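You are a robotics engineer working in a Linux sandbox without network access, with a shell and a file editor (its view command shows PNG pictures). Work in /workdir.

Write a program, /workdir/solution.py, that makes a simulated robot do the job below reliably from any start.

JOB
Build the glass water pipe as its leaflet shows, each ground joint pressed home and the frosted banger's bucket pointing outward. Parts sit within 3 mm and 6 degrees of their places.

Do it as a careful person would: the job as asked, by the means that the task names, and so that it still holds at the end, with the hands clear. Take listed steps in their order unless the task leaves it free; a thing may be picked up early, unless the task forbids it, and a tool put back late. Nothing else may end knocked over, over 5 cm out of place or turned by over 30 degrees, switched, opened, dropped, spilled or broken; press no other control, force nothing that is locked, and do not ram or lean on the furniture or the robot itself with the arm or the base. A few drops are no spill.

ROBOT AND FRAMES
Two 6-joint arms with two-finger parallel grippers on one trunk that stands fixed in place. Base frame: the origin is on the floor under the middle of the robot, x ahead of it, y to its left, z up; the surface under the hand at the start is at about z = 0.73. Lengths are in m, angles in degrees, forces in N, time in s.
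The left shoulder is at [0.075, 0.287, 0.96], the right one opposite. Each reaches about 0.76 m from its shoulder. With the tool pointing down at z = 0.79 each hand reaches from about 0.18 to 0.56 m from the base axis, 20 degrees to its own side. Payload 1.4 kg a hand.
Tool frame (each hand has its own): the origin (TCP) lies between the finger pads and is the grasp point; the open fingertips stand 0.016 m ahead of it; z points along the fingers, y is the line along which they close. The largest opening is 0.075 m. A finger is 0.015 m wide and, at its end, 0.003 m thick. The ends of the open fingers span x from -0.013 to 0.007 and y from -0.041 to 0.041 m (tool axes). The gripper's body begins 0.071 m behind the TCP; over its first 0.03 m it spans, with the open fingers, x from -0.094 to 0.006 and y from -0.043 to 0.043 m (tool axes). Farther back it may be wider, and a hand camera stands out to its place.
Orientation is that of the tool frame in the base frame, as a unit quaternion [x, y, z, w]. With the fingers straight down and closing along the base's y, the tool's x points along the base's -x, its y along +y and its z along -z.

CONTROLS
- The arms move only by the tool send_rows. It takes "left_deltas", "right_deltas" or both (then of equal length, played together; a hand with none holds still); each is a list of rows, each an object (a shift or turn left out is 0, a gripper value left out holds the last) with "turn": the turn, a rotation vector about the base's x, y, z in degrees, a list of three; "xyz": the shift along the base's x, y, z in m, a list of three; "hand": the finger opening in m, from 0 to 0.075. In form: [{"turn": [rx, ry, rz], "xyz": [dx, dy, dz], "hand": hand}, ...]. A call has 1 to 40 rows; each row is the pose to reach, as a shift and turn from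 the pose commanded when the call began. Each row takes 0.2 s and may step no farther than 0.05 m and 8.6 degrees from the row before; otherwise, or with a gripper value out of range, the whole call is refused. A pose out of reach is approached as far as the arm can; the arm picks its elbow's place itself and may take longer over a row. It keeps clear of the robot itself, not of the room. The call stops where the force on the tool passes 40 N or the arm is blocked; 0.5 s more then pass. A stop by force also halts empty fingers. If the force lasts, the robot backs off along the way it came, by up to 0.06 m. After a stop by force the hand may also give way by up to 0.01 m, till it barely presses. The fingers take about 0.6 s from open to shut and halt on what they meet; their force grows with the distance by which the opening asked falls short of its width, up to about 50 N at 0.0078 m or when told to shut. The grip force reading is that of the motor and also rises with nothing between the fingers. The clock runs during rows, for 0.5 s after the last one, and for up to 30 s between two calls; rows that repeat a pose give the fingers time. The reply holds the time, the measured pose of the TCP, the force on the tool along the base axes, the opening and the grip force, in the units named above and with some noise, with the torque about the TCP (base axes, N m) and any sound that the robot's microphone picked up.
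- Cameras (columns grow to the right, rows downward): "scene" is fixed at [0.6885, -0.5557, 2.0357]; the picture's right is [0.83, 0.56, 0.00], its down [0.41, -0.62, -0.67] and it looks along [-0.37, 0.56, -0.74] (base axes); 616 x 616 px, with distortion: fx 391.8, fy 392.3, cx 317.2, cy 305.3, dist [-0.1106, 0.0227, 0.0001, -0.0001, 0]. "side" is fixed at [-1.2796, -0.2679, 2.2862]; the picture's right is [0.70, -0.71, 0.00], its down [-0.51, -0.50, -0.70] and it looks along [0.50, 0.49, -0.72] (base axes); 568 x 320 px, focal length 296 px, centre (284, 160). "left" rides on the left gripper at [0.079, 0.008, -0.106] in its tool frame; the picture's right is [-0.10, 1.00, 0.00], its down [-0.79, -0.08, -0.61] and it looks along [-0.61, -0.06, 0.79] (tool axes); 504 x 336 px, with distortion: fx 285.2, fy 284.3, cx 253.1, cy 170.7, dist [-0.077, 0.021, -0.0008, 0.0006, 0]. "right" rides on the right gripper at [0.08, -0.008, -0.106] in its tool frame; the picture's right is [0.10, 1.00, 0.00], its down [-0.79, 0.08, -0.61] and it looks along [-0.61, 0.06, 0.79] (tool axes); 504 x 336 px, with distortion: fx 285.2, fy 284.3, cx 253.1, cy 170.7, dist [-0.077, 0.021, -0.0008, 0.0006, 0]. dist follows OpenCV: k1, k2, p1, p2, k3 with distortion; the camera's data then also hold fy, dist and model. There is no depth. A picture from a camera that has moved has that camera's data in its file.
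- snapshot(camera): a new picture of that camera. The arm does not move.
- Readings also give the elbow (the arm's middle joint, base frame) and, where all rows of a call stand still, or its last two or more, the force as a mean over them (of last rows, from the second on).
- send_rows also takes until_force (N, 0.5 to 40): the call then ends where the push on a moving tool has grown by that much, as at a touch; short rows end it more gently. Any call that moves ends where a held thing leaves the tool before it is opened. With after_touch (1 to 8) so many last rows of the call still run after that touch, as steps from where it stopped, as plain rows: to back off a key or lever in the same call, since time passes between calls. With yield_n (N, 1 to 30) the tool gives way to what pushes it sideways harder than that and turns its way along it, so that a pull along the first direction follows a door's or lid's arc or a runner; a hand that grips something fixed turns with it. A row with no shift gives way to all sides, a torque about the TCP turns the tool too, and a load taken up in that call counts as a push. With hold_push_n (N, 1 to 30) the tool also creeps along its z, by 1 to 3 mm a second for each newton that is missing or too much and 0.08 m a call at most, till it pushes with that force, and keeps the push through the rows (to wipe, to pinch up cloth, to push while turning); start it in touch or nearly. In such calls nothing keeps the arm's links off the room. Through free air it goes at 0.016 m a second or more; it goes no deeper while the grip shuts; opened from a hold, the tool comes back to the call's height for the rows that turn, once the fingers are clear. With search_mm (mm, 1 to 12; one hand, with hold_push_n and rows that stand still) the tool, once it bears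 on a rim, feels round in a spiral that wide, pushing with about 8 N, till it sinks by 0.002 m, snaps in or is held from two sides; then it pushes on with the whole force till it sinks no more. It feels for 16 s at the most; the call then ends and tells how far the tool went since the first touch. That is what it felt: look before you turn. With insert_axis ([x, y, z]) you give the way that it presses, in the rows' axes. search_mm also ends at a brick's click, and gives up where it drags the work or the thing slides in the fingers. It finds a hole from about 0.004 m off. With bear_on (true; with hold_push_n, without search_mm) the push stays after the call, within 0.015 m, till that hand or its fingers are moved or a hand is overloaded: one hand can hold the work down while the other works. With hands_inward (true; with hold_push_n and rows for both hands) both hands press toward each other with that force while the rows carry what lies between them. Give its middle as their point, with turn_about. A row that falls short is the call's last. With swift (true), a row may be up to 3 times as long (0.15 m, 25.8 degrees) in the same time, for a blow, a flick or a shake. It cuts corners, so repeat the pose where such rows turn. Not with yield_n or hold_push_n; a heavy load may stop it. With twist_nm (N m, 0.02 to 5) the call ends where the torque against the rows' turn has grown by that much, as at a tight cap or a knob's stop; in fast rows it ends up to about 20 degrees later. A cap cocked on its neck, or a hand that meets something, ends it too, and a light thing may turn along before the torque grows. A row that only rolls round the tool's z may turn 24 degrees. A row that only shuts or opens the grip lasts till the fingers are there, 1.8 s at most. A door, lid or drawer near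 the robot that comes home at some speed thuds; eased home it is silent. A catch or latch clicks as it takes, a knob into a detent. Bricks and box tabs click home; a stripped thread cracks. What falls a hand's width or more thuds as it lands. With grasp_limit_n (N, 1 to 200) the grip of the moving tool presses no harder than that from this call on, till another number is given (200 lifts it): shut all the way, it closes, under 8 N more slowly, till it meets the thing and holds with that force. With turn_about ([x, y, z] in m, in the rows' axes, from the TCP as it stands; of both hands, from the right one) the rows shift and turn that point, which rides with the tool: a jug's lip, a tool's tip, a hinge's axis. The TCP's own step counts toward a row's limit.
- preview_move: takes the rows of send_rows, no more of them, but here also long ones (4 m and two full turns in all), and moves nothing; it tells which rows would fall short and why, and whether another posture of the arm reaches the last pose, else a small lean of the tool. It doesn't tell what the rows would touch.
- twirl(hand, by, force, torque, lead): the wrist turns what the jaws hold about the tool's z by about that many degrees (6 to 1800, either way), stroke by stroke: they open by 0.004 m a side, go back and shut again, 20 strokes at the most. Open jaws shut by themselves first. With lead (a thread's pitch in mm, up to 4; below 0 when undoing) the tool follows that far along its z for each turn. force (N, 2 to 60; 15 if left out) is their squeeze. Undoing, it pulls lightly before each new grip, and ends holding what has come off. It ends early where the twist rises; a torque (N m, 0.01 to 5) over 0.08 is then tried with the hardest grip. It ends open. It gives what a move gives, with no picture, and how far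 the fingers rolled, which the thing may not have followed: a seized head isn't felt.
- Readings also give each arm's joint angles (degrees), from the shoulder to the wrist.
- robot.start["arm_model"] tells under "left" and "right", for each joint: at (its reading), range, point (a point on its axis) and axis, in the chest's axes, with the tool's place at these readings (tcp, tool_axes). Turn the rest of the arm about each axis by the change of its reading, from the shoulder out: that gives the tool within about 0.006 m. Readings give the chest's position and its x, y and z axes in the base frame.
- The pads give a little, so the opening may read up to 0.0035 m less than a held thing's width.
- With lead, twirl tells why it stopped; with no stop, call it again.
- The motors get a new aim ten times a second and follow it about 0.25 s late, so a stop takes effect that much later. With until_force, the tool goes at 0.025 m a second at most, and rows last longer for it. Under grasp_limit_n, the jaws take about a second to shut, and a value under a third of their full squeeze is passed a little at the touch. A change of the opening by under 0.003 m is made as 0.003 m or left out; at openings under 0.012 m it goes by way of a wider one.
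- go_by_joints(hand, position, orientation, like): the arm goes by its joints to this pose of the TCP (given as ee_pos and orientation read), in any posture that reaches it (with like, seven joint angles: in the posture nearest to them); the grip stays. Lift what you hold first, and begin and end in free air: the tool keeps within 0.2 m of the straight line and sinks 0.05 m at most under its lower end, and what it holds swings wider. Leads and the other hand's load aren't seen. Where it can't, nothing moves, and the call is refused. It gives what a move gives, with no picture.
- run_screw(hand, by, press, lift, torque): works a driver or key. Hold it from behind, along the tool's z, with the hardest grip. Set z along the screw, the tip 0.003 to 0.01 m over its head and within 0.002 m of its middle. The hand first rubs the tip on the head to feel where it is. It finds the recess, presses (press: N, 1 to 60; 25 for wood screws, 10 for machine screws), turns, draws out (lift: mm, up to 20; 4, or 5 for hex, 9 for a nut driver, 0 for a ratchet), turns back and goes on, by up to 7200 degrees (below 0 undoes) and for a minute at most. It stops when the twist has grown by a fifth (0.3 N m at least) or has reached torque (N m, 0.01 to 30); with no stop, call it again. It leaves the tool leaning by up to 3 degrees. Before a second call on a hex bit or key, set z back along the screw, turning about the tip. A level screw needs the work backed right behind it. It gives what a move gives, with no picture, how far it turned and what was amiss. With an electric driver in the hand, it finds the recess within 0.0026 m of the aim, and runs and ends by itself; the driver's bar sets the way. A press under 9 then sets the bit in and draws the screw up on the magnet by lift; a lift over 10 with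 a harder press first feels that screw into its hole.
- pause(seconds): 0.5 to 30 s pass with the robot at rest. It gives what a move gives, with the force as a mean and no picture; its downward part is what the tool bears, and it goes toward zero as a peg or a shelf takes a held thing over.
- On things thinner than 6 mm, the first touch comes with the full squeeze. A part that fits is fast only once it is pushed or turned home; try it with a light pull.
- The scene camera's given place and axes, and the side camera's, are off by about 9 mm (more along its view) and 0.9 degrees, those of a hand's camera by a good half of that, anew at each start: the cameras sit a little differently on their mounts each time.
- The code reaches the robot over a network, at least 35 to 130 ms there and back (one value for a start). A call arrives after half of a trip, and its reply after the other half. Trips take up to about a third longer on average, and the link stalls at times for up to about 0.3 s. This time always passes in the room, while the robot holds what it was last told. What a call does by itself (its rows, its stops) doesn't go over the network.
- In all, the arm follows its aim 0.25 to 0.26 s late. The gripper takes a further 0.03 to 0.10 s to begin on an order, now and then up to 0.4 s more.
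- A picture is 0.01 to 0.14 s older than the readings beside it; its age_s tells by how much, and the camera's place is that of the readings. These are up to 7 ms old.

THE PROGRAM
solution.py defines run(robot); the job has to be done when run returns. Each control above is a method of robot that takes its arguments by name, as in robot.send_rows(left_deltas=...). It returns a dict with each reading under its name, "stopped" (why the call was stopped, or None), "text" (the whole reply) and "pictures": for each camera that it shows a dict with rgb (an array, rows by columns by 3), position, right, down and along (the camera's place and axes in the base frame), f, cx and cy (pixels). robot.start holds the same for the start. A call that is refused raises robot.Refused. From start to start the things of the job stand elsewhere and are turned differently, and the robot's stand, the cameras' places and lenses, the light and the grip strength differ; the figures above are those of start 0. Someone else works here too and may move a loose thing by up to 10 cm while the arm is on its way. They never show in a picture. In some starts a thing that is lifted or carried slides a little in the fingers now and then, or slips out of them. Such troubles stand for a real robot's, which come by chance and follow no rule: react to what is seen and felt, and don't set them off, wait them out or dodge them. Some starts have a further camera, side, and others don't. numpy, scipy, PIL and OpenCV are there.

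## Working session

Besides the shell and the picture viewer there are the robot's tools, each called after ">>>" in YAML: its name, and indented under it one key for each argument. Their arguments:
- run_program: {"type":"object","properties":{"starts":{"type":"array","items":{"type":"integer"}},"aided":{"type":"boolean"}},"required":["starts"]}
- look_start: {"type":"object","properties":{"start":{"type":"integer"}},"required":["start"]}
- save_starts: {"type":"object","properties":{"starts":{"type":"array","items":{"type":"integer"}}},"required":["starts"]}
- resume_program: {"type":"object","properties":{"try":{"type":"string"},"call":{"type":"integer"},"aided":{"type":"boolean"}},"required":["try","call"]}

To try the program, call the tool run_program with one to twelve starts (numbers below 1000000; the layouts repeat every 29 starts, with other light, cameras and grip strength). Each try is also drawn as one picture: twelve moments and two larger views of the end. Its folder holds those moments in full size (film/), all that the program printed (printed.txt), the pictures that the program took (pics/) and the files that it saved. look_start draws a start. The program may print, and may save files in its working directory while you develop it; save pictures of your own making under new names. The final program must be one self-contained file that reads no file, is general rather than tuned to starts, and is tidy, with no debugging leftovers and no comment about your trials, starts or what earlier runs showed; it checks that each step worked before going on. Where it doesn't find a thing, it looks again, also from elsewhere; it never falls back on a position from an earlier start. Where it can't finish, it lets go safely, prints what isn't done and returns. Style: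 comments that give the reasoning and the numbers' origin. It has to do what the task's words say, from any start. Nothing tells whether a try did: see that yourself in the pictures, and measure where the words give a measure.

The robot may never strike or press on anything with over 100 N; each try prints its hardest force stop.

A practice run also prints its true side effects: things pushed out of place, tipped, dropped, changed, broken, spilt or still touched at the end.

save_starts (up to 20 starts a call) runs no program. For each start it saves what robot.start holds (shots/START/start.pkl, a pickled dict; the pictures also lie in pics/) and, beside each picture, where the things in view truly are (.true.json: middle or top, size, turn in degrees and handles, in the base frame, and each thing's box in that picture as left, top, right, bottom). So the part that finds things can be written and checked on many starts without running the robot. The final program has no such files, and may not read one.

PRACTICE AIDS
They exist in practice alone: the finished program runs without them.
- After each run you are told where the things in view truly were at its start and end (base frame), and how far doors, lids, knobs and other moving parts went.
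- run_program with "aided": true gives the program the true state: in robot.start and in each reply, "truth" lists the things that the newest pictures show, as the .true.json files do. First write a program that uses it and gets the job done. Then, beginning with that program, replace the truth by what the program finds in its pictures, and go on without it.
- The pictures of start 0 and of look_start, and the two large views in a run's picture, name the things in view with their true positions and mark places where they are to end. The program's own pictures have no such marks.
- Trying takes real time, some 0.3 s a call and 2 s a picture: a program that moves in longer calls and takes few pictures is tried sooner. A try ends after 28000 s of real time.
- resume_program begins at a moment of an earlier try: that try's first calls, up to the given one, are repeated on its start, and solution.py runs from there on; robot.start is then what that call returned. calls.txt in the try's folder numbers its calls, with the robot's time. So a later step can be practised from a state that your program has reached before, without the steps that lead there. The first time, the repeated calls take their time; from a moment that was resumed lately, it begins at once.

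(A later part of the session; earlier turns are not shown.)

View /tmp/a.png

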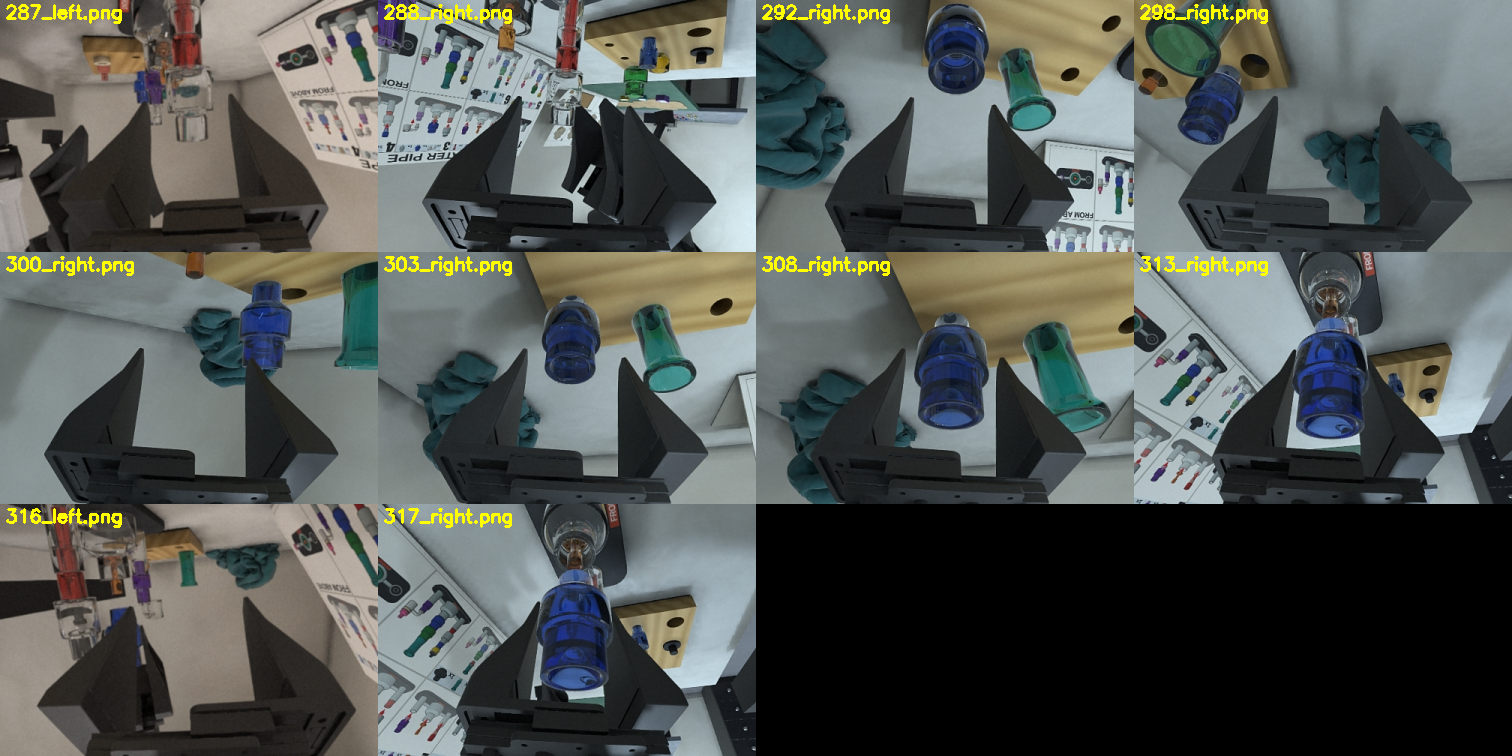

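>>> run_program:
  starts: [6012,6013,6014,6015,6016,6017,6018,6019,6020,6021,6022,6023]

```text
start 6012: the program ran to its end; ended at 848 s after 596 calls; force stops 0; side effects: none; picture: runs/028_start6012/film.png
truly, at the start (base frame, m): honeycomb diffuser middle [0.39, 0.238, 0.757], turned -91.0 degrees; honeycomb diffuser middle [0.367, -0.299, 0.757], turned -91.0 degrees; banger liner middle [0.369, -0.163, 0.752], turned -91.0 degrees; bubble cap middle [0.368, -0.231, 0.771], turned -91.0 degrees; bowl lid middle [0.392, 0.306, 0.764], turned -91.0 degrees; long downstem middle [0.514, 0.235, 0.774], turned -91.0 degrees; reclaim catcher middle [0.493, -0.165, 0.771], turned -91.0 degrees; blue chamber middle [0.491, -0.301, 0.778], turned -91.0 degrees; small ash catcher middle [0.516, 0.303, 0.777], turned -91.0 degrees; frosted banger middle [0.431, -0.189, 0.765], turned -91.0 degrees; short downstem middle [0.452, 0.236, 0.766], turned -91.0 degrees; green chamber middle [0.517, 0.371, 0.778], turned -91.0 degrees; round bowl middle [0.454, 0.304, 0.762], turned -91.0 degrees; straight mouthpiece middle [0.492, -0.233, 0.787], turned -91.0 degrees; pipe base middle [0.448, 0.02, 0.772], turned -90.0 degrees; first bamboo rack middle [0.454, 0.304, 0.744], turned -91.0 degrees
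truly, at the end (base frame, m): banger liner middle [0.448, -0.103, 0.881], turned -81.0 degrees; bubble cap middle [0.449, -0.104, 0.911], turned -68.0 degrees; bowl lid middle [0.448, 0.099, 0.95], turned -122.0 degrees; long downstem middle [0.448, 0.1, 0.793], turned -103.0 degrees; reclaim catcher middle [0.448, -0.06, 0.821], turned -58.0 degrees; blue chamber middle [0.448, 0.02, 0.835], turned 5.0 degrees; small ash catcher middle [0.448, 0.1, 0.852], turned -120.0 degrees; frosted banger middle [0.448, -0.085, 0.861], turned -91.0 degrees; short downstem middle [0.448, 0.1, 0.884], turned -106.0 degrees; green chamber middle [0.448, 0.02, 0.895], turned -146.0 degrees; round bowl middle [0.448, 0.1, 0.92], turned -116.0 degrees; straight mouthpiece middle [0.448, 0.02, 0.964], turned -70.0 degrees; first bamboo rack middle [0.453, 0.305, 0.744], turned -91.0 degrees; second bamboo rack middle [0.43, -0.232, 0.744], turned -91.0 degrees; teal t-shirt middle [0.651, -0.532, 0.774], its own corners (two of the hem, then the upper outer ends) [[0.643, -0.438, 0.733], [0.67, -0.542, 0.732], [0.522, -0.451, 0.742], [0.71, -0.463, 0.731]], the middle of its top edge [0.619, -0.642, 0.734], 12% lying open
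The pipe is built.

start 6013: the program ran to its end; ended at 904 s after 638 calls; force stops 0; side effects: none; picture: runs/028_start6013/film.png
truly, at the start (base frame, m): honeycomb diffuser middle [0.422, 0.194, 0.757], turned -85.0 degrees; banger liner middle [0.445, -0.167, 0.752], turned -88.0 degrees; bubble cap middle [0.448, -0.235, 0.771], turned -88.0 degrees; bowl lid middle [0.416, 0.261, 0.764], turned -85.0 degrees; long downstem middle [0.546, 0.205, 0.774], turned -85.0 degrees; reclaim catcher middle [0.569, -0.162, 0.771], turned -88.0 degrees; blue chamber middle [0.575, -0.298, 0.778], turned -88.0 degrees; small ash catcher middle [0.539, 0.273, 0.777], turned -85.0 degrees; frosted banger middle [0.508, -0.19, 0.765], turned -88.0 degrees; short downstem middle [0.484, 0.199, 0.766], turned -85.0 degrees; green chamber middle [0.533, 0.34, 0.778], turned -85.0 degrees; round bowl middle [0.478, 0.267, 0.762], turned -85.0 degrees; straight mouthpiece middle [0.572, -0.23, 0.787], turned -88.0 degrees; first bamboo rack middle [0.478, 0.267, 0.744], turned -85.0 degrees; second bamboo rack middle [0.51, -0.233, 0.744], turned -88.0 degrees
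truly, at the end (base frame, m): banger liner middle [0.498, -0.105, 0.881], turned -49.0 degrees; bubble cap middle [0.498, -0.105, 0.911], turned -76.0 degrees; bowl lid middle [0.498, 0.099, 0.95], turned -98.0 degrees; long downstem middle [0.498, 0.1, 0.793], turned -101.0 degrees; reclaim catcher middle [0.498, -0.06, 0.821], turned -64.0 degrees; blue chamber middle [0.498, 0.02, 0.835], turned 26.0 degrees; small ash catcher middle [0.498, 0.1, 0.852], turned -114.0 degrees; frosted banger middle [0.498, -0.085, 0.861], turned -90.0 degrees; short downstem middle [0.498, 0.1, 0.884], turned -100.0 degrees; green chamber middle [0.498, 0.02, 0.895], turned -118.0 degrees; round bowl middle [0.498, 0.1, 0.92], turned -99.0 degrees; straight mouthpiece middle [0.498, 0.02, 0.964], turned -56.0 degrees; first bamboo rack middle [0.477, 0.267, 0.744], turned -85.0 degrees; second bamboo rack middle [0.51, -0.233, 0.744], turned -88.0 degrees
The pipe is built.

start 6014: the program ran to its end; ended at 944 s after 630 calls; force stops 0; side effects: none; picture: runs/028_start6014/film.png
truly, at the start (base frame, m): honeycomb diffuser middle [0.313, 0.192, 0.757], turned -87.0 degrees; honeycomb diffuser middle [0.342, -0.309, 0.757], turned -88.0 degrees; banger liner middle [0.337, -0.173, 0.752], turned -88.0 degrees; bubble cap middle [0.339, -0.241, 0.771], turned -88.0 degrees; bowl lid middle [0.309, 0.26, 0.764], turned -87.0 degrees; long downstem middle [0.294, 0.367, 0.77], turned 159.0 degrees; reclaim catcher middle [0.46, -0.168, 0.771], turned -88.0 degrees; blue chamber middle [0.466, -0.304, 0.778], turned -88.0 degrees; small ash catcher middle [0.433, 0.267, 0.777], turned -87.0 degrees; frosted banger middle [0.399, -0.195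, 0.765], turned -88.0 degrees; short downstem middle [0.377, 0.44, 0.741], turned 14.0 degrees; green chamber middle [0.429, 0.335, 0.778], turned -87.0 degrees; round bowl middle [0.371, 0.264, 0.762], turned -87.0 degrees; straight mouthpiece middle [0.463, -0.236, 0.787], turned -88.0 degrees; pipe base middle [0.398, 0.02, 0.772], turned -90.0 degrees; second bamboo rack middle [0.401, -0.238, 0.744], turned -88.0 degrees
truly, at the end (base frame, m): banger liner middle [0.398, -0.104, 0.881], turned -38.0 degrees; bubble cap middle [0.399, -0.103, 0.911], turned -69.0 degrees; bowl lid middle [0.398, 0.099, 0.95], turned -8.0 degrees; long downstem middle [0.398, 0.1, 0.793], turned 107.0 degrees; reclaim catcher middle [0.398, -0.06, 0.821], turned -52.0 degrees; blue chamber middle [0.398, 0.02, 0.835], turned -62.0 degrees; small ash catcher middle [0.398, 0.1, 0.852], turned -110.0 degrees; frosted banger middle [0.398, -0.085, 0.861], turned -91.0 degrees; short downstem middle [0.398, 0.1, 0.884], turned -145.0 degrees; green chamber middle [0.398, 0.02, 0.895], turned -140.0 degrees; round bowl middle [0.398, 0.1, 0.92], turned -111.0 degrees; straight mouthpiece middle [0.398, 0.02, 0.964], turned -60.0 degrees; first bamboo rack middle [0.371, 0.264, 0.744], turned -87.0 degrees; second bamboo rack middle [0.401, -0.238, 0.744], turned -88.0 degrees; teal t-shirt middle [0.601, -0.532, 0.774], its own corners (two of the hem, then the upper outer ends) [[0.593, -0.438, 0.733], [0.62, -0.542, 0.732], [0.472, -0.451, 0.742], [0.66, -0.463, 0.731]], the middle of its top edge [0.569, -0.642, 0.734], 12% lying open
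The pipe is built.

start 6015: the program ran to its end; ended at 920 s after 666 calls; force stops 0; side effects: none; picture: runs/028_start6015/film.png
truly, at the start (base frame, m): honeycomb diffuser middle [0.351, 0.208, 0.757], turned -89.0 degrees; honeycomb diffuser middle [0.39, -0.372, 0.757], turned -91.0 degrees; banger liner middle [0.392, -0.236, 0.752], turned -91.0 degrees; bubble cap middle [0.391, -0.304, 0.771], turned -91.0 degrees; bowl lid middle [0.349, 0.276, 0.764], turned -89.0 degrees; long downstem middle [0.475, 0.211, 0.774], turned -89.0 degrees; reclaim catcher middle [0.516, -0.237, 0.771], turned -91.0 degrees; blue chamber middle [0.514, -0.373, 0.778], turned -91.0 degrees; small ash catcher middle [0.473, 0.279, 0.777], turned -89.0 degrees; frosted banger middle [0.454, -0.261, 0.765], turned -91.0 degrees; short downstem middle [0.435, 0.131, 0.741], turned 156.0 degrees; green chamber middle [0.472, 0.347, 0.778], turned -89.0 degrees; round bowl middle [0.411, 0.277, 0.762], turned -89.0 degrees; straight mouthpiece middle [0.515, -0.305, 0.787], turned -91.0 degrees; first bamboo rack middle [0.411, 0.277, 0.744], turned -89.0 degrees; pipe base middle [0.448, -0.03, 0.772], turned -90.0 degrees
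truly, at the end (base frame, m): banger liner middle [0.448, -0.153, 0.881], turned -76.0 degrees; bubble cap middle [0.448, -0.153, 0.911], turned -60.0 degrees; bowl lid middle [0.449, 0.05, 0.95], turned -63.0 degrees; long downstem middle [0.448, 0.05, 0.793], turned -98.0 degrees; reclaim catcher middle [0.448, -0.11, 0.821], turned -45.0 degrees; blue chamber middle [0.448, -0.03, 0.835], turned -63.0 degrees; small ash catcher middle [0.448, 0.05, 0.852], turned -126.0 degrees; frosted banger middle [0.448, -0.135, 0.861], turned -90.0 degrees; short downstem middle [0.448, 0.05, 0.884], turned 138.0 degrees; green chamber middle [0.448, -0.03, 0.895], turned -129.0 degrees; round bowl middle [0.448, 0.05, 0.92], turned -109.0 degrees; straight mouthpiece middle [0.448, -0.03, 0.964], turned -64.0 degrees; first bamboo rack middle [0.411, 0.277, 0.744], turned -89.0 degrees; second bamboo rack middle [0.453, -0.305, 0.744], turned -91.0 degrees
The pipe is built.

start 6016: the program ran to its end; ended at 942 s after 624 calls; force stops 0; side effects: none; picture: runs/028_start6016/film.png
truly, at the start (base frame, m): honeycomb diffuser middle [0.382, 0.332, 0.757], turned -76.0 degrees; honeycomb diffuser middle [0.448, -0.242, 0.757], turned -81.0 degrees; banger liner middle [0.426, -0.108, 0.752], turned -81.0 degrees; bubble cap middle [0.437, -0.175, 0.771], turned -81.0 degrees; bowl lid middle [0.366, 0.398, 0.764], turned -76.0 degrees; long downstem middle [0.515, 0.321, 0.77], turned -93.0 degrees; reclaim catcher middle [0.548, -0.088, 0.771], turned -81.0 degrees; blue chamber middle [0.571, -0.222, 0.778], turned -81.0 degrees; small ash catcher middle [0.487, 0.427, 0.777], turned -76.0 degrees; frosted banger middle [0.491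, -0.122, 0.765], turned -81.0 degrees; short downstem middle [0.443, 0.347, 0.766], turned -76.0 degrees; green chamber middle [0.47, 0.493, 0.778], turned -76.0 degrees; round bowl middle [0.426, 0.413, 0.762], turned -76.0 degrees; straight mouthpiece middle [0.56, -0.155, 0.787], turned -81.0 degrees; pipe base middle [0.498, 0.12, 0.772], turned -90.0 degrees; first bamboo rack middle [0.426, 0.413, 0.744], turned -76.0 degrees
truly, at the end (base frame, m): bubble cap middle [0.5, -0.004, 0.911], turned -65.0 degrees; bowl lid middle [0.499, 0.2, 0.95], turned -100.0 degrees; long downstem middle [0.498, 0.2, 0.793], turned -119.0 degrees; reclaim catcher middle [0.498, 0.04, 0.821], turned -58.0 degrees; blue chamber middle [0.498, 0.12, 0.835], turned -55.0 degrees; small ash catcher middle [0.498, 0.2, 0.852], turned -108.0 degrees; frosted banger middle [0.498, 0.016, 0.861], turned -90.0 degrees; short downstem middle [0.498, 0.2, 0.884], turned -106.0 degrees; green chamber middle [0.498, 0.12, 0.895], turned -131.0 degrees; round bowl middle [0.498, 0.2, 0.92], turned -110.0 degrees; straight mouthpiece middle [0.498, 0.12, 0.964], turned -60.0 degrees; first bamboo rack middle [0.426, 0.413, 0.744], turned -76.0 degrees; second bamboo rack middle [0.497, -0.164, 0.744], turned -81.0 degrees
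The pipe is built.

start 6017: the program ran to its end; ended at 928 s after 601 calls; force stops 0; side effects: none; picture: runs/028_start6017/film.png
truly, at the start (base frame, m): honeycomb diffuser middle [0.32, -0.383, 0.757], turned -91.0 degrees; banger liner middle [0.323, -0.247, 0.752], turned -91.0 degrees; bubble cap middle [0.322, -0.315, 0.771], turned -91.0 degrees; long downstem middle [0.405, 0.179, 0.774], turned -79.0 degrees; reclaim catcher middle [0.519, -0.207, 0.745], turned -60.0 degrees; blue chamber middle [0.444, -0.386, 0.778], turned -91.0 degrees; small ash catcher middle [0.392, 0.245, 0.777], turned -79.0 degrees; frosted banger middle [0.399, -0.219, 0.764], turned -96.0 degrees; short downstem middle [0.344, 0.167, 0.766], turned -79.0 degrees; green chamber middle [0.379, 0.312, 0.778], turned -79.0 degrees; round bowl middle [0.331, 0.234, 0.762], turned -79.0 degrees; straight mouthpiece middle [0.446, -0.318, 0.787], turned -91.0 degrees; second bamboo rack middle [0.384, -0.316, 0.744], turned -91.0 degrees; pipe base middle [0.398, -0.03, 0.772], turned -90.0 degrees; first bamboo rack middle [0.331, 0.234, 0.744], turned -79.0 degrees; pipe leaflet middle [0.676, 0.077, 0.863], turned -77.0 degrees
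truly, at the end (base frame, m): banger liner middle [0.399, -0.153, 0.881], turned -91.0 degrees; bubble cap middle [0.4, -0.153, 0.911], turned 0.0 degrees; bowl lid middle [0.398, 0.05, 0.95], turned -113.0 degrees; long downstem middle [0.398, 0.05, 0.793], turned -89.0 degrees; reclaim catcher middle [0.398, -0.11, 0.821], turned 143.0 degrees; blue chamber middle [0.398, -0.03, 0.835], turned -63.0 degrees; small ash catcher middle [0.398, 0.05, 0.852], turned -111.0 degrees; frosted banger middle [0.399, -0.135, 0.861], turned -90.0 degrees; short downstem middle [0.398, 0.05, 0.884], turned -89.0 degrees; green chamber middle [0.398, -0.03, 0.895], turned -131.0 degrees; round bowl middle [0.398, 0.05, 0.92], turned -103.0 degrees; straight mouthpiece middle [0.398, -0.03, 0.964], turned -56.0 degrees; second bamboo rack middle [0.384, -0.316, 0.744], turned -91.0 degrees; first bamboo rack middle [0.331, 0.234, 0.744], turned -79.0 degrees; teal t-shirt middle [0.601, -0.582, 0.774], its own corners (two of the hem, then the upper outer ends) [[0.593, -0.488, 0.733], [0.62, -0.592, 0.732], [0.472, -0.501, 0.742], [0.66, -0.513, 0.731]], the middle of its top edge [0.569, -0.692, 0.734], 12% lying open
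The pipe is built.

start 6018: the program ran to its end; ended at 1114 s after 705 calls; force stops 0; side effects: none; picture: runs/028_start6018/film.png
truly, at the start (base frame, m): honeycomb diffuser middle [0.443, 0.238, 0.757], turned -90.0 degrees; honeycomb diffuser middle [0.421, -0.267, 0.757], turned -98.0 degrees; banger liner middle [0.376, -0.079, 0.743], turned -143.0 degrees; bubble cap middle [0.431, -0.2, 0.771], turned -98.0 degrees; bowl lid middle [0.443, 0.306, 0.764], turned -90.0 degrees; long downstem middle [0.347, 0.229, 0.74], turned -159.0 degrees; reclaim catcher middle [0.366, -0.134, 0.745], turned 91.0 degrees; blue chamber middle [0.543, -0.285, 0.778], turned -98.0 degrees; small ash catcher middle [0.567, 0.306, 0.777], turned -90.0 degrees; frosted banger middle [0.498, -0.166, 0.765], turned -98.0 degrees; short downstem middle [0.505, 0.238, 0.766], turned -90.0 degrees; green chamber middle [0.567, 0.374, 0.778], turned -90.0 degrees; round bowl middle [0.505, 0.306, 0.762], turned -90.0 degrees; straight mouthpiece middle [0.553, -0.218, 0.787], turned -98.0 degrees; second bamboo rack middle [0.492, -0.209, 0.744], turned -98.0 degrees; first bamboo rack middle [0.505, 0.306, 0.744], turned -90.0 degrees
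truly, at the end (base frame, m): banger liner middle [0.5, -0.055, 0.881], turned 143.0 degrees; bubble cap middle [0.5, -0.055, 0.911], turned -94.0 degrees; bowl lid middle [0.498, 0.149, 0.95], turned -112.0 degrees; long downstem middle [0.498, 0.15, 0.793], turned -135.0 degrees; reclaim catcher middle [0.499, -0.01, 0.821], turned -173.0 degrees; blue chamber middle [0.499, 0.07, 0.835], turned -63.0 degrees; small ash catcher middle [0.498, 0.15, 0.852], turned -104.0 degrees; frosted banger middle [0.499, -0.035, 0.861], turned -89.0 degrees; short downstem middle [0.498, 0.15, 0.884], turned -109.0 degrees; green chamber middle [0.499, 0.07, 0.895], turned -120.0 degrees; round bowl middle [0.498, 0.15, 0.92], turned -108.0 degrees; straight mouthpiece middle [0.499, 0.07, 0.964], turned -70.0 degrees; first bamboo rack middle [0.505, 0.306, 0.744], turned -90.0 degrees; second bamboo rack middle [0.492, -0.209, 0.744], turned -98.0 degrees
frosted banger: it has swung round in the fingers
The pipe is built.

start 6019: the program ran to its end; ended at 846 s after 593 calls; force stops 0; side effects: none; picture: runs/028_start6019/film.png
truly, at the start (base frame, m): honeycomb diffuser middle [0.422, 0.258, 0.757], turned -84.0 degrees; banger liner middle [0.431, -0.117, 0.752], turned -82.0 degrees; bubble cap middle [0.441, -0.185, 0.771], turned -82.0 degrees; bowl lid middle [0.415, 0.326, 0.764], turned -84.0 degrees; long downstem middle [0.545, 0.271, 0.774], turned -84.0 degrees; reclaim catcher middle [0.554, -0.1, 0.771], turned -82.0 degrees; blue chamber middle [0.573, -0.234, 0.778], turned -82.0 degrees; small ash catcher middle [0.538, 0.338, 0.777], turned -84.0 degrees; frosted banger middle [0.496, -0.133, 0.765], turned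 -82.0 degrees; short downstem middle [0.483, 0.264, 0.766], turned -84.0 degrees; green chamber middle [0.531, 0.406, 0.778], turned -84.0 degrees; round bowl middle [0.476, 0.332, 0.762], turned -84.0 degrees; straight mouthpiece middle [0.564, -0.167, 0.787], turned -82.0 degrees; first bamboo rack middle [0.476, 0.332, 0.744], turned -84.0 degrees; pipe base middle [0.498, 0.07, 0.772], turned -90.0 degrees; second bamboo rack middle [0.502, -0.176, 0.744], turned -82.0 degrees
truly, at the end (base frame, m): banger liner middle [0.499, -0.054, 0.881], turned -76.0 degrees; bubble cap middle [0.499, -0.054, 0.911], turned -79.0 degrees; bowl lid middle [0.499, 0.151, 0.95], turned -95.0 degrees; long downstem middle [0.498, 0.15, 0.793], turned -103.0 degrees; reclaim catcher middle [0.499, -0.01, 0.821], turned -44.0 degrees; blue chamber middle [0.499, 0.07, 0.835], turned -52.0 degrees; small ash catcher middle [0.498, 0.15, 0.852], turned -116.0 degrees; frosted banger middle [0.498, -0.035, 0.861], turned -91.0 degrees; short downstem middle [0.498, 0.15, 0.884], turned -89.0 degrees; green chamber middle [0.499, 0.07, 0.895], turned -132.0 degrees; round bowl middle [0.498, 0.15, 0.92], turned -104.0 degrees; straight mouthpiece middle [0.499, 0.07, 0.964], turned -47.0 degrees; first bamboo rack middle [0.476, 0.332, 0.744], turned -84.0 degrees; second bamboo rack middle [0.502, -0.176, 0.744], turned -82.0 degrees
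The pipe is built.

start 6020: the program ran to its end; ended at 976 s after 674 calls; force stops 0; side effects: none; picture: runs/028_start6020/film.png
truly, at the start (base frame, m): honeycomb diffuser middle [0.314, 0.262, 0.757], turned -87.0 degrees; honeycomb diffuser middle [0.352, -0.302, 0.757], turned -85.0 degrees; banger liner middle [0.34, -0.166, 0.752], turned -85.0 degrees; bubble cap middle [0.346, -0.234, 0.771], turned -85.0 degrees; bowl lid middle [0.31, 0.33, 0.764], turned -87.0 degrees; long downstem middle [0.437, 0.269, 0.774], turned -87.0 degrees; reclaim catcher middle [0.464, -0.156, 0.771], turned -85.0 degrees; blue chamber middle [0.475, -0.291, 0.778], turned -85.0 degrees; small ash catcher middle [0.433, 0.337, 0.777], turned -87.0 degrees; frosted banger middle [0.404, -0.186, 0.765], turned -85.0 degrees; short downstem middle [0.375, 0.266, 0.766], turned -87.0 degrees; green chamber middle [0.43, 0.405, 0.778], turned -87.0 degrees; round bowl middle [0.372, 0.333, 0.762], turned -87.0 degrees; straight mouthpiece middle [0.47, -0.223, 0.787], turned -85.0 degrees; pipe base middle [0.398, 0.02, 0.772], turned -90.0 degrees; second bamboo rack middle [0.408, -0.229, 0.744], turned -85.0 degrees
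truly, at the end (base frame, m): banger liner middle [0.398, -0.103, 0.881], turned -45.0 degrees; bubble cap middle [0.398, -0.102, 0.911], turned -67.0 degrees; bowl lid middle [0.397, 0.1, 0.95], turned -56.0 degrees; long downstem middle [0.398, 0.1, 0.793], turned -111.0 degrees; reclaim catcher middle [0.398, -0.06, 0.821], turned -63.0 degrees; blue chamber middle [0.398, 0.02, 0.835], turned 5.0 degrees; small ash catcher middle [0.398, 0.1, 0.852], turned -118.0 degrees; frosted banger middle [0.398, -0.084, 0.861], turned -90.0 degrees; short downstem middle [0.398, 0.1, 0.884], turned -102.0 degrees; green chamber middle [0.398, 0.02, 0.895], turned -119.0 degrees; round bowl middle [0.398, 0.1, 0.92], turned -123.0 degrees; straight mouthpiece middle [0.398, 0.02, 0.964], turned -48.0 degrees; first bamboo rack middle [0.371, 0.333, 0.744], turned -87.0 degrees; second bamboo rack middle [0.408, -0.229, 0.744], turned -85.0 degrees; teal t-shirt middle [0.601, -0.532, 0.774], its own corners (two of the hem, then the upper outer ends) [[0.593, -0.438, 0.733], [0.62, -0.542, 0.732], [0.472, -0.451, 0.742], [0.66, -0.463, 0.731]], the middle of its top edge [0.569, -0.642, 0.734], 12% lying open
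green chamber: the arm was stopped on its way
The pipe is built.

start 6021: the program ran to its end; ended at 838 s after 602 calls; force stops 0; side effects: none; picture: runs/028_start6021/film.png
truly, at the start (base frame, m): honeycomb diffuser middle [0.297, 0.238, 0.757], turned -104.0 degrees; honeycomb diffuser middle [0.326, -0.309, 0.757], turned -94.0 degrees; banger liner middle [0.335, -0.173, 0.752], turned -94.0 degrees; bubble cap middle [0.33, -0.241, 0.771], turned -94.0 degrees; bowl lid middle [0.313, 0.304, 0.764], turned -104.0 degrees; long downstem middle [0.417, 0.208, 0.774], turned -104.0 degrees; reclaim catcher middle [0.459, -0.181, 0.771], turned -94.0 degrees; blue chamber middle [0.45, -0.317, 0.778], turned -94.0 degrees; small ash catcher middle [0.434, 0.274, 0.777], turned -104.0 degrees; frosted banger middle [0.395, -0.202, 0.765], turned -94.0 degrees; short downstem middle [0.357, 0.223, 0.766], turned -104.0 degrees; green chamber middle [0.45, 0.34, 0.778], turned -104.0 degrees; round bowl middle [0.374, 0.289, 0.762], turned -104.0 degrees; straight mouthpiece middle [0.454, -0.249, 0.787], turned -94.0 degrees; second bamboo rack middle [0.392, -0.245, 0.744], turned -94.0 degrees; pipe base middle [0.398, 0.02, 0.772], turned -90.0 degrees
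truly, at the end (base frame, m): banger liner middle [0.398, -0.103, 0.881], turned -97.0 degrees; bubble cap middle [0.398, -0.102, 0.911], turned -79.0 degrees; bowl lid middle [0.398, 0.099, 0.95], turned -172.0 degrees; long downstem middle [0.398, 0.1, 0.793], turned -112.0 degrees; reclaim catcher middle [0.398, -0.06, 0.821], turned -63.0 degrees; blue chamber middle [0.398, 0.02, 0.835], turned -6.0 degrees; small ash catcher middle [0.398, 0.1, 0.852], turned -125.0 degrees; frosted banger middle [0.398, -0.085, 0.861], turned -91.0 degrees; short downstem middle [0.398, 0.1, 0.884], turned -106.0 degrees; green chamber middle [0.398, 0.02, 0.895], turned -153.0 degrees; round bowl middle [0.398, 0.1, 0.92], turned -118.0 degrees; straight mouthpiece middle [0.398, 0.02, 0.964], turned -64.0 degrees; first bamboo rack middle [0.374, 0.289, 0.744], turned -104.0 degrees; second bamboo rack middle [0.392, -0.244, 0.744], turned -94.0 degrees; teal t-shirt middle [0.601, -0.532, 0.774], its own corners (two of the hem, then the upper outer ends) [[0.593, -0.438, 0.733], [0.62, -0.542, 0.732], [0.472, -0.451, 0.742], [0.66, -0.463, 0.731]], the middle of its top edge [0.569, -0.642, 0.734], 12% lying open
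The pipe is built.

start 6022: the program ran to its end; ended at 894 s after 619 calls; force stops 0; side effects: none; picture: runs/028_start6022/film.png
truly, at the start (base frame, m): honeycomb diffuser middle [0.285, 0.303, 0.757], turned -87.0 degrees; honeycomb diffuser middle [0.346, -0.28, 0.757], turned -88.0 degrees; banger liner middle [0.341, -0.144, 0.752], turned -88.0 degrees; bubble cap middle [0.344, -0.212, 0.771], turned -88.0 degrees; bowl lid middle [0.281, 0.371, 0.764], turned -87.0 degrees; long downstem middle [0.409, 0.311, 0.774], turned -87.0 degrees; reclaim catcher middle [0.281, -0.027, 0.745], turned 0.0 degrees; blue chamber middle [0.47, -0.275, 0.778], turned -88.0 degrees; small ash catcher middle [0.405, 0.379, 0.777], turned -87.0 degrees; frosted banger middle [0.404, -0.166, 0.765], turned -88.0 degrees; short downstem middle [0.347, 0.307, 0.766], turned -87.0 degrees; green chamber middle [0.401, 0.446, 0.778], turned -87.0 degrees; round bowl middle [0.343, 0.375, 0.762], turned -87.0 degrees; straight mouthpiece middle [0.467, -0.207, 0.787], turned -88.0 degrees; first bamboo rack middle [0.343, 0.375, 0.744], turned -87.0 degrees; pipe base middle [0.398, 0.07, 0.772], turned -90.0 degrees
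truly, at the end (base frame, m): banger liner middle [0.398, -0.054, 0.881], turned -49.0 degrees; bubble cap middle [0.398, -0.053, 0.911], turned -74.0 degrees; bowl lid middle [0.399, 0.15, 0.95], turned -24.0 degrees; long downstem middle [0.398, 0.15, 0.793], turned -109.0 degrees; reclaim catcher middle [0.398, -0.01, 0.821], turned 161.0 degrees; blue chamber middle [0.398, 0.07, 0.835], turned -46.0 degrees; small ash catcher middle [0.398, 0.15, 0.852], turned -126.0 degrees; frosted banger middle [0.398, -0.035, 0.861], turned -90.0 degrees; short downstem middle [0.398, 0.15, 0.884], turned -105.0 degrees; green chamber middle [0.398, 0.07, 0.895], turned -147.0 degrees; round bowl middle [0.398, 0.15, 0.92], turned -113.0 degrees; straight mouthpiece middle [0.398, 0.07, 0.964], turned -54.0 degrees; first bamboo rack middle [0.343, 0.375, 0.744], turned -87.0 degrees; second bamboo rack middle [0.405, -0.209, 0.744], turned -88.0 degrees; teal t-shirt middle [0.601, -0.482, 0.774], its own corners (two of the hem, then the upper outer ends) [[0.593, -0.388, 0.733], [0.62, -0.492, 0.732], [0.472, -0.401, 0.742], [0.66, -0.413, 0.731]], the middle of its top edge [0.569, -0.592, 0.734], 12% lying open
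The pipe is built.

start 6023: the program ran to its end; ended at 815 s after 579 calls; force stops 0; side effects: none; picture: runs/028_start6023/film.png
truly, at the start (base frame, m): honeycomb diffuser middle [0.355, 0.267, 0.757], turned -64.0 degrees; honeycomb diffuser middle [0.34, -0.298, 0.757], turned -81.0 degrees; banger liner middle [0.319, -0.163, 0.752], turned -81.0 degrees; bubble cap middle [0.329, -0.231, 0.771], turned -81.0 degrees; bowl lid middle [0.325, 0.328, 0.764], turned -64.0 degrees; long downstem middle [0.466, 0.322, 0.774], turned -64.0 degrees; reclaim catcher middle [0.442, -0.145, 0.771], turned -81.0 degrees; blue chamber middle [0.462, -0.279, 0.778], turned -81.0 degrees; small ash catcher middle [0.436, 0.383, 0.777], turned -64.0 degrees; frosted banger middle [0.384, -0.179, 0.765], turned -81.0 degrees; short downstem middle [0.411, 0.295, 0.766], turned -64.0 degrees; green chamber middle [0.406, 0.444, 0.778], turned -64.0 degrees; round bowl middle [0.381, 0.356, 0.762], turned -64.0 degrees; straight mouthpiece middle [0.452, -0.212, 0.787], turned -81.0 degrees; second bamboo rack middle [0.391, -0.221, 0.744], turned -81.0 degrees; pipe base middle [0.398, 0.07, 0.772], turned -90.0 degrees
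truly, at the end (base frame, m): banger liner middle [0.398, -0.053, 0.881], turned -75.0 degrees; bubble cap middle [0.399, -0.054, 0.911], turned -65.0 degrees; bowl lid middle [0.399, 0.15, 0.95], turned -50.0 degrees; long downstem middle [0.398, 0.15, 0.793], turned -89.0 degrees; reclaim catcher middle [0.398, -0.01, 0.821], turned -53.0 degrees; blue chamber middle [0.398, 0.07, 0.835], turned -57.0 degrees; small ash catcher middle [0.398, 0.15, 0.852], turned -101.0 degrees; frosted banger middle [0.398, -0.035, 0.861], turned -91.0 degrees; short downstem middle [0.398, 0.15, 0.884], turned -79.0 degrees; green chamber middle [0.398, 0.07, 0.895], turned -124.0 degrees; round bowl middle [0.398, 0.15, 0.92], turned -96.0 degrees; straight mouthpiece middle [0.398, 0.07, 0.964], turned -40.0 degrees; first bamboo rack middle [0.38, 0.356, 0.744], turned -64.0 degrees; second bamboo rack middle [0.391, -0.221, 0.744], turned -81.0 degrees; teal t-shirt middle [0.601, -0.482, 0.774], its own corners (two of the hem, then the upper outer ends) [[0.593, -0.388, 0.733], [0.62, -0.492, 0.732], [0.472, -0.401, 0.742], [0.66, -0.413, 0.731]], the middle of its top edge [0.569, -0.592, 0.734], 12% lying open
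The pipe is built.
```

```bash
cd /workdir && cat src/40_kit.py; python3 endmont.py 028; grep -n pause runs/028_start6020/calls.txt runs/028_start6018/calls.txt
```

```text
# ----------------------------------------------------------------------------- the kit
# Sizes are in mm, each in the thing's own frame. They are measured from outlines in close hand-camera pictures.

TABLE_Z = 0.73
BENCH_HALF_WIDTH = 0.66  # the wall stands 0.70 m beside the kit's middle
(OTHER, PAPER, BAMBOO, PLATE, CLEAR, RED, BLUE, GREEN, TEAL, PURPLE, AMBER, YELLOW, PINK, BLACK, IVORY) = range(15)
# Seen from the kit's middle, the bench's far right corner holds a heap of cloth, which is simply kept out of.
CORNER = [box(OTHER, (30, 400), (-700, -440), (0, 160))]
RACK_TOP = 29 * MM
RACK = [box(BAMBOO, (-90, 90), (-100, 100), (4, 29))]
LEAFLET = [Block(PAPER, [(x, side * y, z) for x, y, z in ((-96, 210, 0), (38, 210, 265), (96, 150, 0)) for side in (-1, 1)])]
BASE = [Block(PLATE, [(sx * (23 + 25 * np.cos(a)), sy * (85 + 25 * np.sin(a)), z) for sx in (-1, 1) for sy in (-1, 1)
                      for a in np.linspace(0, np.pi / 2, 7) for z in (0, 10.7)]),
        Lathe(CLEAR, [(11, 34), (44, 34), (54, 26), (58, 18.5), (85, 18.5)]),
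        Lathe(CLEAR, [(11, 13.3), (78, 13.3)], frame((0, 0.08, 0))),
        Lathe(CLEAR, [(11, 13.3), (78, 13.3)], frame((0, -0.08, 0))),
        rod(CLEAR, (0, 33, 26), (0, 67, 26), 6), rod(CLEAR, (0, -33, 26), (0, -67, 26), 6)]
CHAMBER = [(0, 13.1), (21, 14.1), (21, 19.5), (29, 24), (52, 24), (55, 18.5), (81, 18.5)]
DIFFUSER = [(0, 12.8), (3.5, 12.8), (3.5, 4), (30, 4), (30, 6), (47, 6)]
SHAPES = {
    "long downstem": [Lathe(RED, [(0, 6.1), (35, 6.1), (35, 8.1), (56, 9.1), (56, 11.7), (81, 11.7)])],
    "small ash catcher": [Lathe(CLEAR, [(0, 6.2), (21, 7.1), (21, 19), (55, 19), (55, 12.5), (79, 12.5)])],
    "short downstem": [Lathe(BLUE, [(0, 6.1), (19, 6.1), (19, 8.1), (40, 9.1), (40, 11.7), (65, 11.7)])],
    "round bowl": [Lathe(YELLOW, [(0, 6.2), (21, 7.1), (21, 11.3), (31, 16), (49, 16)])],
    "bowl lid": [Lathe(BLACK, [(0, 10), (8, 10), (8, 16), (12, 16), (12, 6.7), (27, 6.7)])],
    "first diffuser": [Lathe(AMBER, DIFFUSER)],
    "second diffuser": [Lathe(AMBER, DIFFUSER)],
    "blue chamber": [Lathe(BLUE, CHAMBER)],
    "green chamber": [Lathe(GREEN, CHAMBER)],
    "straight mouthpiece": [Lathe(TEAL, [(0, 13.1), (21, 14.1), (21, 18.8), (42, 15.8), (84, 15), (93, 20), (99, 20)])],
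    "reclaim catcher": [Lathe(PURPLE, [(0, 8.1), (21, 9.1), (21, 15), (43, 15), (43, 11), (67, 11)])],
    "frosted banger": [Lathe(CLEAR, [(0, 6.2), (21, 7.1), (21, 9.6), (24, 9.6), (24, 5.3), (37, 5.3)]),
                       rod(CLEAR, (0, 0, 35.5), (0, -2.8, 42.6), 5.3), rod(CLEAR, (0, -2.2, 42), (0, -9.3, 44.8), 5.3),
                       rod(CLEAR, (0, -8, 44.8), (0, -30, 44.8), 5.3),
                       Lathe(CLEAR, [(22, 15), (55, 15)], frame((0, -0.044, 0)))],
    "banger liner": [Lathe(IVORY, [(0, 10.8), (25, 10.8), (25, 15), (37, 15)])],
    "bubble cap": [Lathe(PINK, [(0, 7), (8, 7), (8, 13.5), (17, 13.5), (22, 10.5), (26, 6), (40, 6)])],
}
# Each part's hole: rack (1 left, -1 right), row, column, height of the part's foot.
SLOTS = {"long downstem": (1, 1, -1, 4), "small ash catcher": (1, 1, 0, 8), "green chamber": (1, 1, 1, 8),
         "short downstem": (1, 0, -1, 4), "round bowl": (1, 0, 0, 8), "first diffuser": (1, -1, -1, 4),
         "bowl lid": (1, -1, 0, 21), "reclaim catcher": (-1, 1, 1, 8), "straight mouthpiece": (-1, 1, 0, 8),
         "blue chamber": (-1, 1, -1, 8), "frosted banger": (-1, 0, 1, 8), "banger liner": (-1, -1, 1, 4),
         "bubble cap": (-1, -1, 0, 21), "second diffuser": (-1, -1, -1, 4)}
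# As the leaflet shows: what takes each part, where its foot then is in that one's frame, how deep it is in the socket.
SEATS = {"first diffuser": ("base", (0, 0, 57), 28), "reclaim catcher": ("base", (0, -80, 57), 21),
         "long downstem": ("base", (0, 80, 22.5), 56), "blue chamber": ("base", (0, 0, 64), 21),
         "frosted banger": ("reclaim catcher", (0, 0, 46), 21), "small ash catcher": ("long downstem", (0, 0, 60), 21),
         "second diffuser": ("blue chamber", (0, 0, 53), 28), "banger liner": ("frosted banger", (0, -44, 29), 25),
         "short downstem": ("small ash catcher", (0, 0, 40), 40), "green chamber": ("blue chamber", (0, 0, 60), 21),
         "bubble cap": ("banger liner", (0, 0, 29), 8), "round bowl": ("short downstem", (0, 0, 44), 21),
         "bowl lid": ("round bowl", (0, 0, 41), 8), "straight mouthpiece": ("green chamber", (0, 0, 60.5), 21)}
# How high over its seat each part's foot is clear of everything; a diffuser's stem stands 19 mm out of its socket.
CLEAR_HEIGHTS = {name: (depth + 19 * name.endswith("chamber")) * MM for name, (_, _, depth) in SEATS.items()}
# The heights over its seat at which a part can land on the socket's rim: with its foot, a downstem also with its cone.
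LEDGES = {name: [depth * MM] + [21 * MM] * name.endswith("downstem") for name, (_, _, depth) in SEATS.items()}
# The leaflet's steps 2 to 6. Within a step the order is free; this one leaves the hand most room.
STEPS = [list(SEATS)[first:first + 3] for first in range(0, len(SEATS), 3)]
# These lie loose in their sockets; all other joints are ground cones that snap home.
DROP_IN = {"first diffuser", "second diffuser", "banger liner", "bubble cap", "bowl lid"}


def slot_pose(name):
    _, row, column, foot = SLOTS[name]
    return frame((0.062 * row, 0.068 * column, foot * MM))


runs/028_start6020/calls.txt:408:408 573.0 s pause
```

View /tmp/a.png

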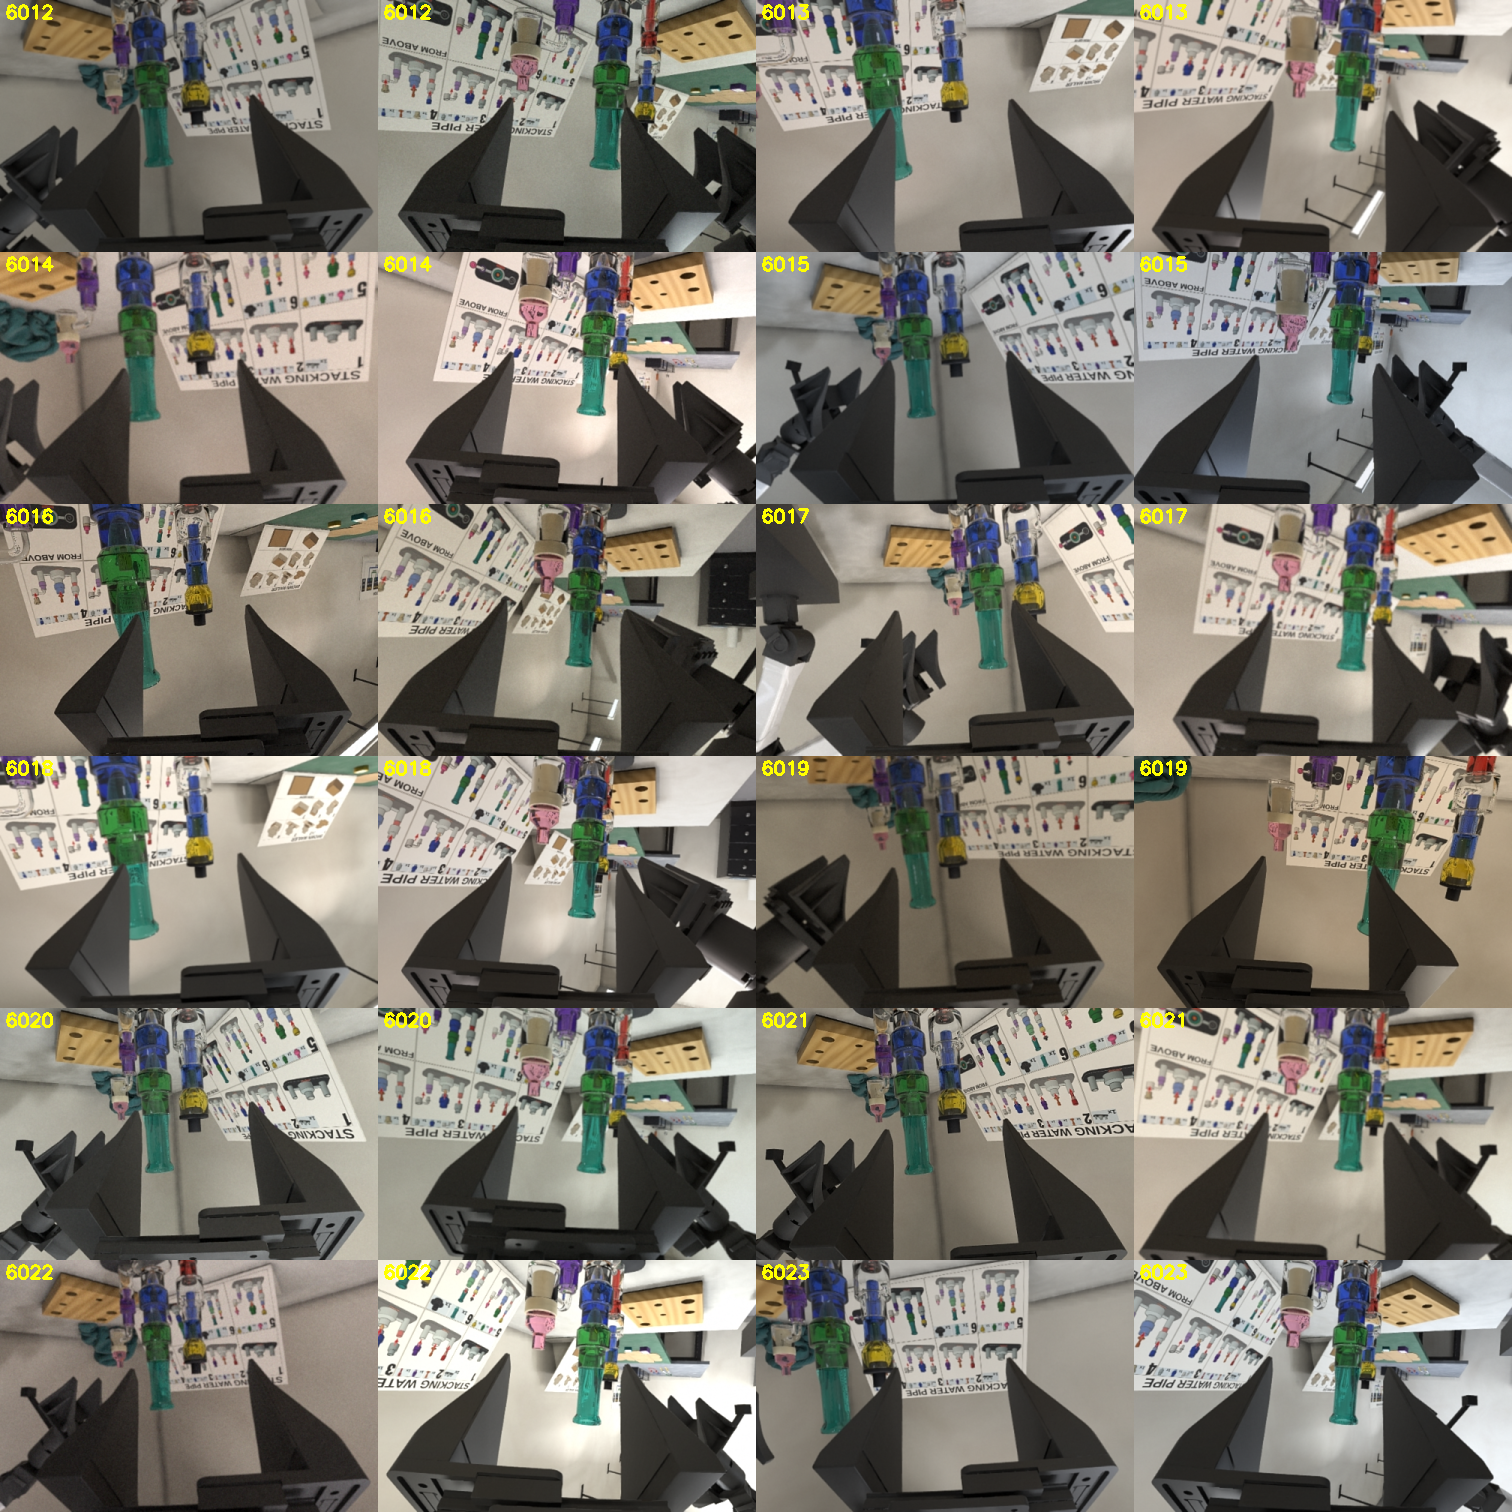

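```bash
cd /workdir && cat > around.py <<'E'
import sys,glob,cv2,numpy as np
# around.py run call before after: pictures taken around a call
d=glob.glob('runs/'+sys.argv[1])[0];call=int(sys.argv[2]);b,a=int(sys.argv[3]),int(sys.argv[4])
snaps=[int(l.split()[0]) for l in open(d+'/calls.txt') if 'snapshot' in l]
fs=[f for f in sorted(glob.glob(d+'/pics/*.png'),key=lambda f:int(f.split('/')[-1].split('_')[0])) if not f.split('/')[-1].startswith('000')]
assert len(fs)==len(snaps),(len(fs),len(snaps))
k=np.searchsorted(snaps,call);step=int(sys.argv[5]) if len(sys.argv)>5 else 1
ims=[]
for f,c in list(zip(fs,snaps))[max(k-b,0):k+a:step]:
    im=cv2.resize(cv2.imread(f),(378,252),interpolation=cv2.INTER_AREA);cv2.putText(im,'call %d %s'%(c,f.split('_')[-1][0]),(5,18),0,.6,(0,255,255),2);ims.append(im)
while len(ims)%4: ims.append(ims[0]*0)
cv2.imwrite(sys.argv[6] if len(sys.argv)>6 else '/tmp/a.png',np.vstack([np.hstack(ims[i:i+4]) for i in range(0,len(ims),4)]))
E
python3 around.py 028_start6020 408 3 9; python3 around.py 028_start6018 190 0 32 2 /tmp/b.png
```

```text
(no output)
```

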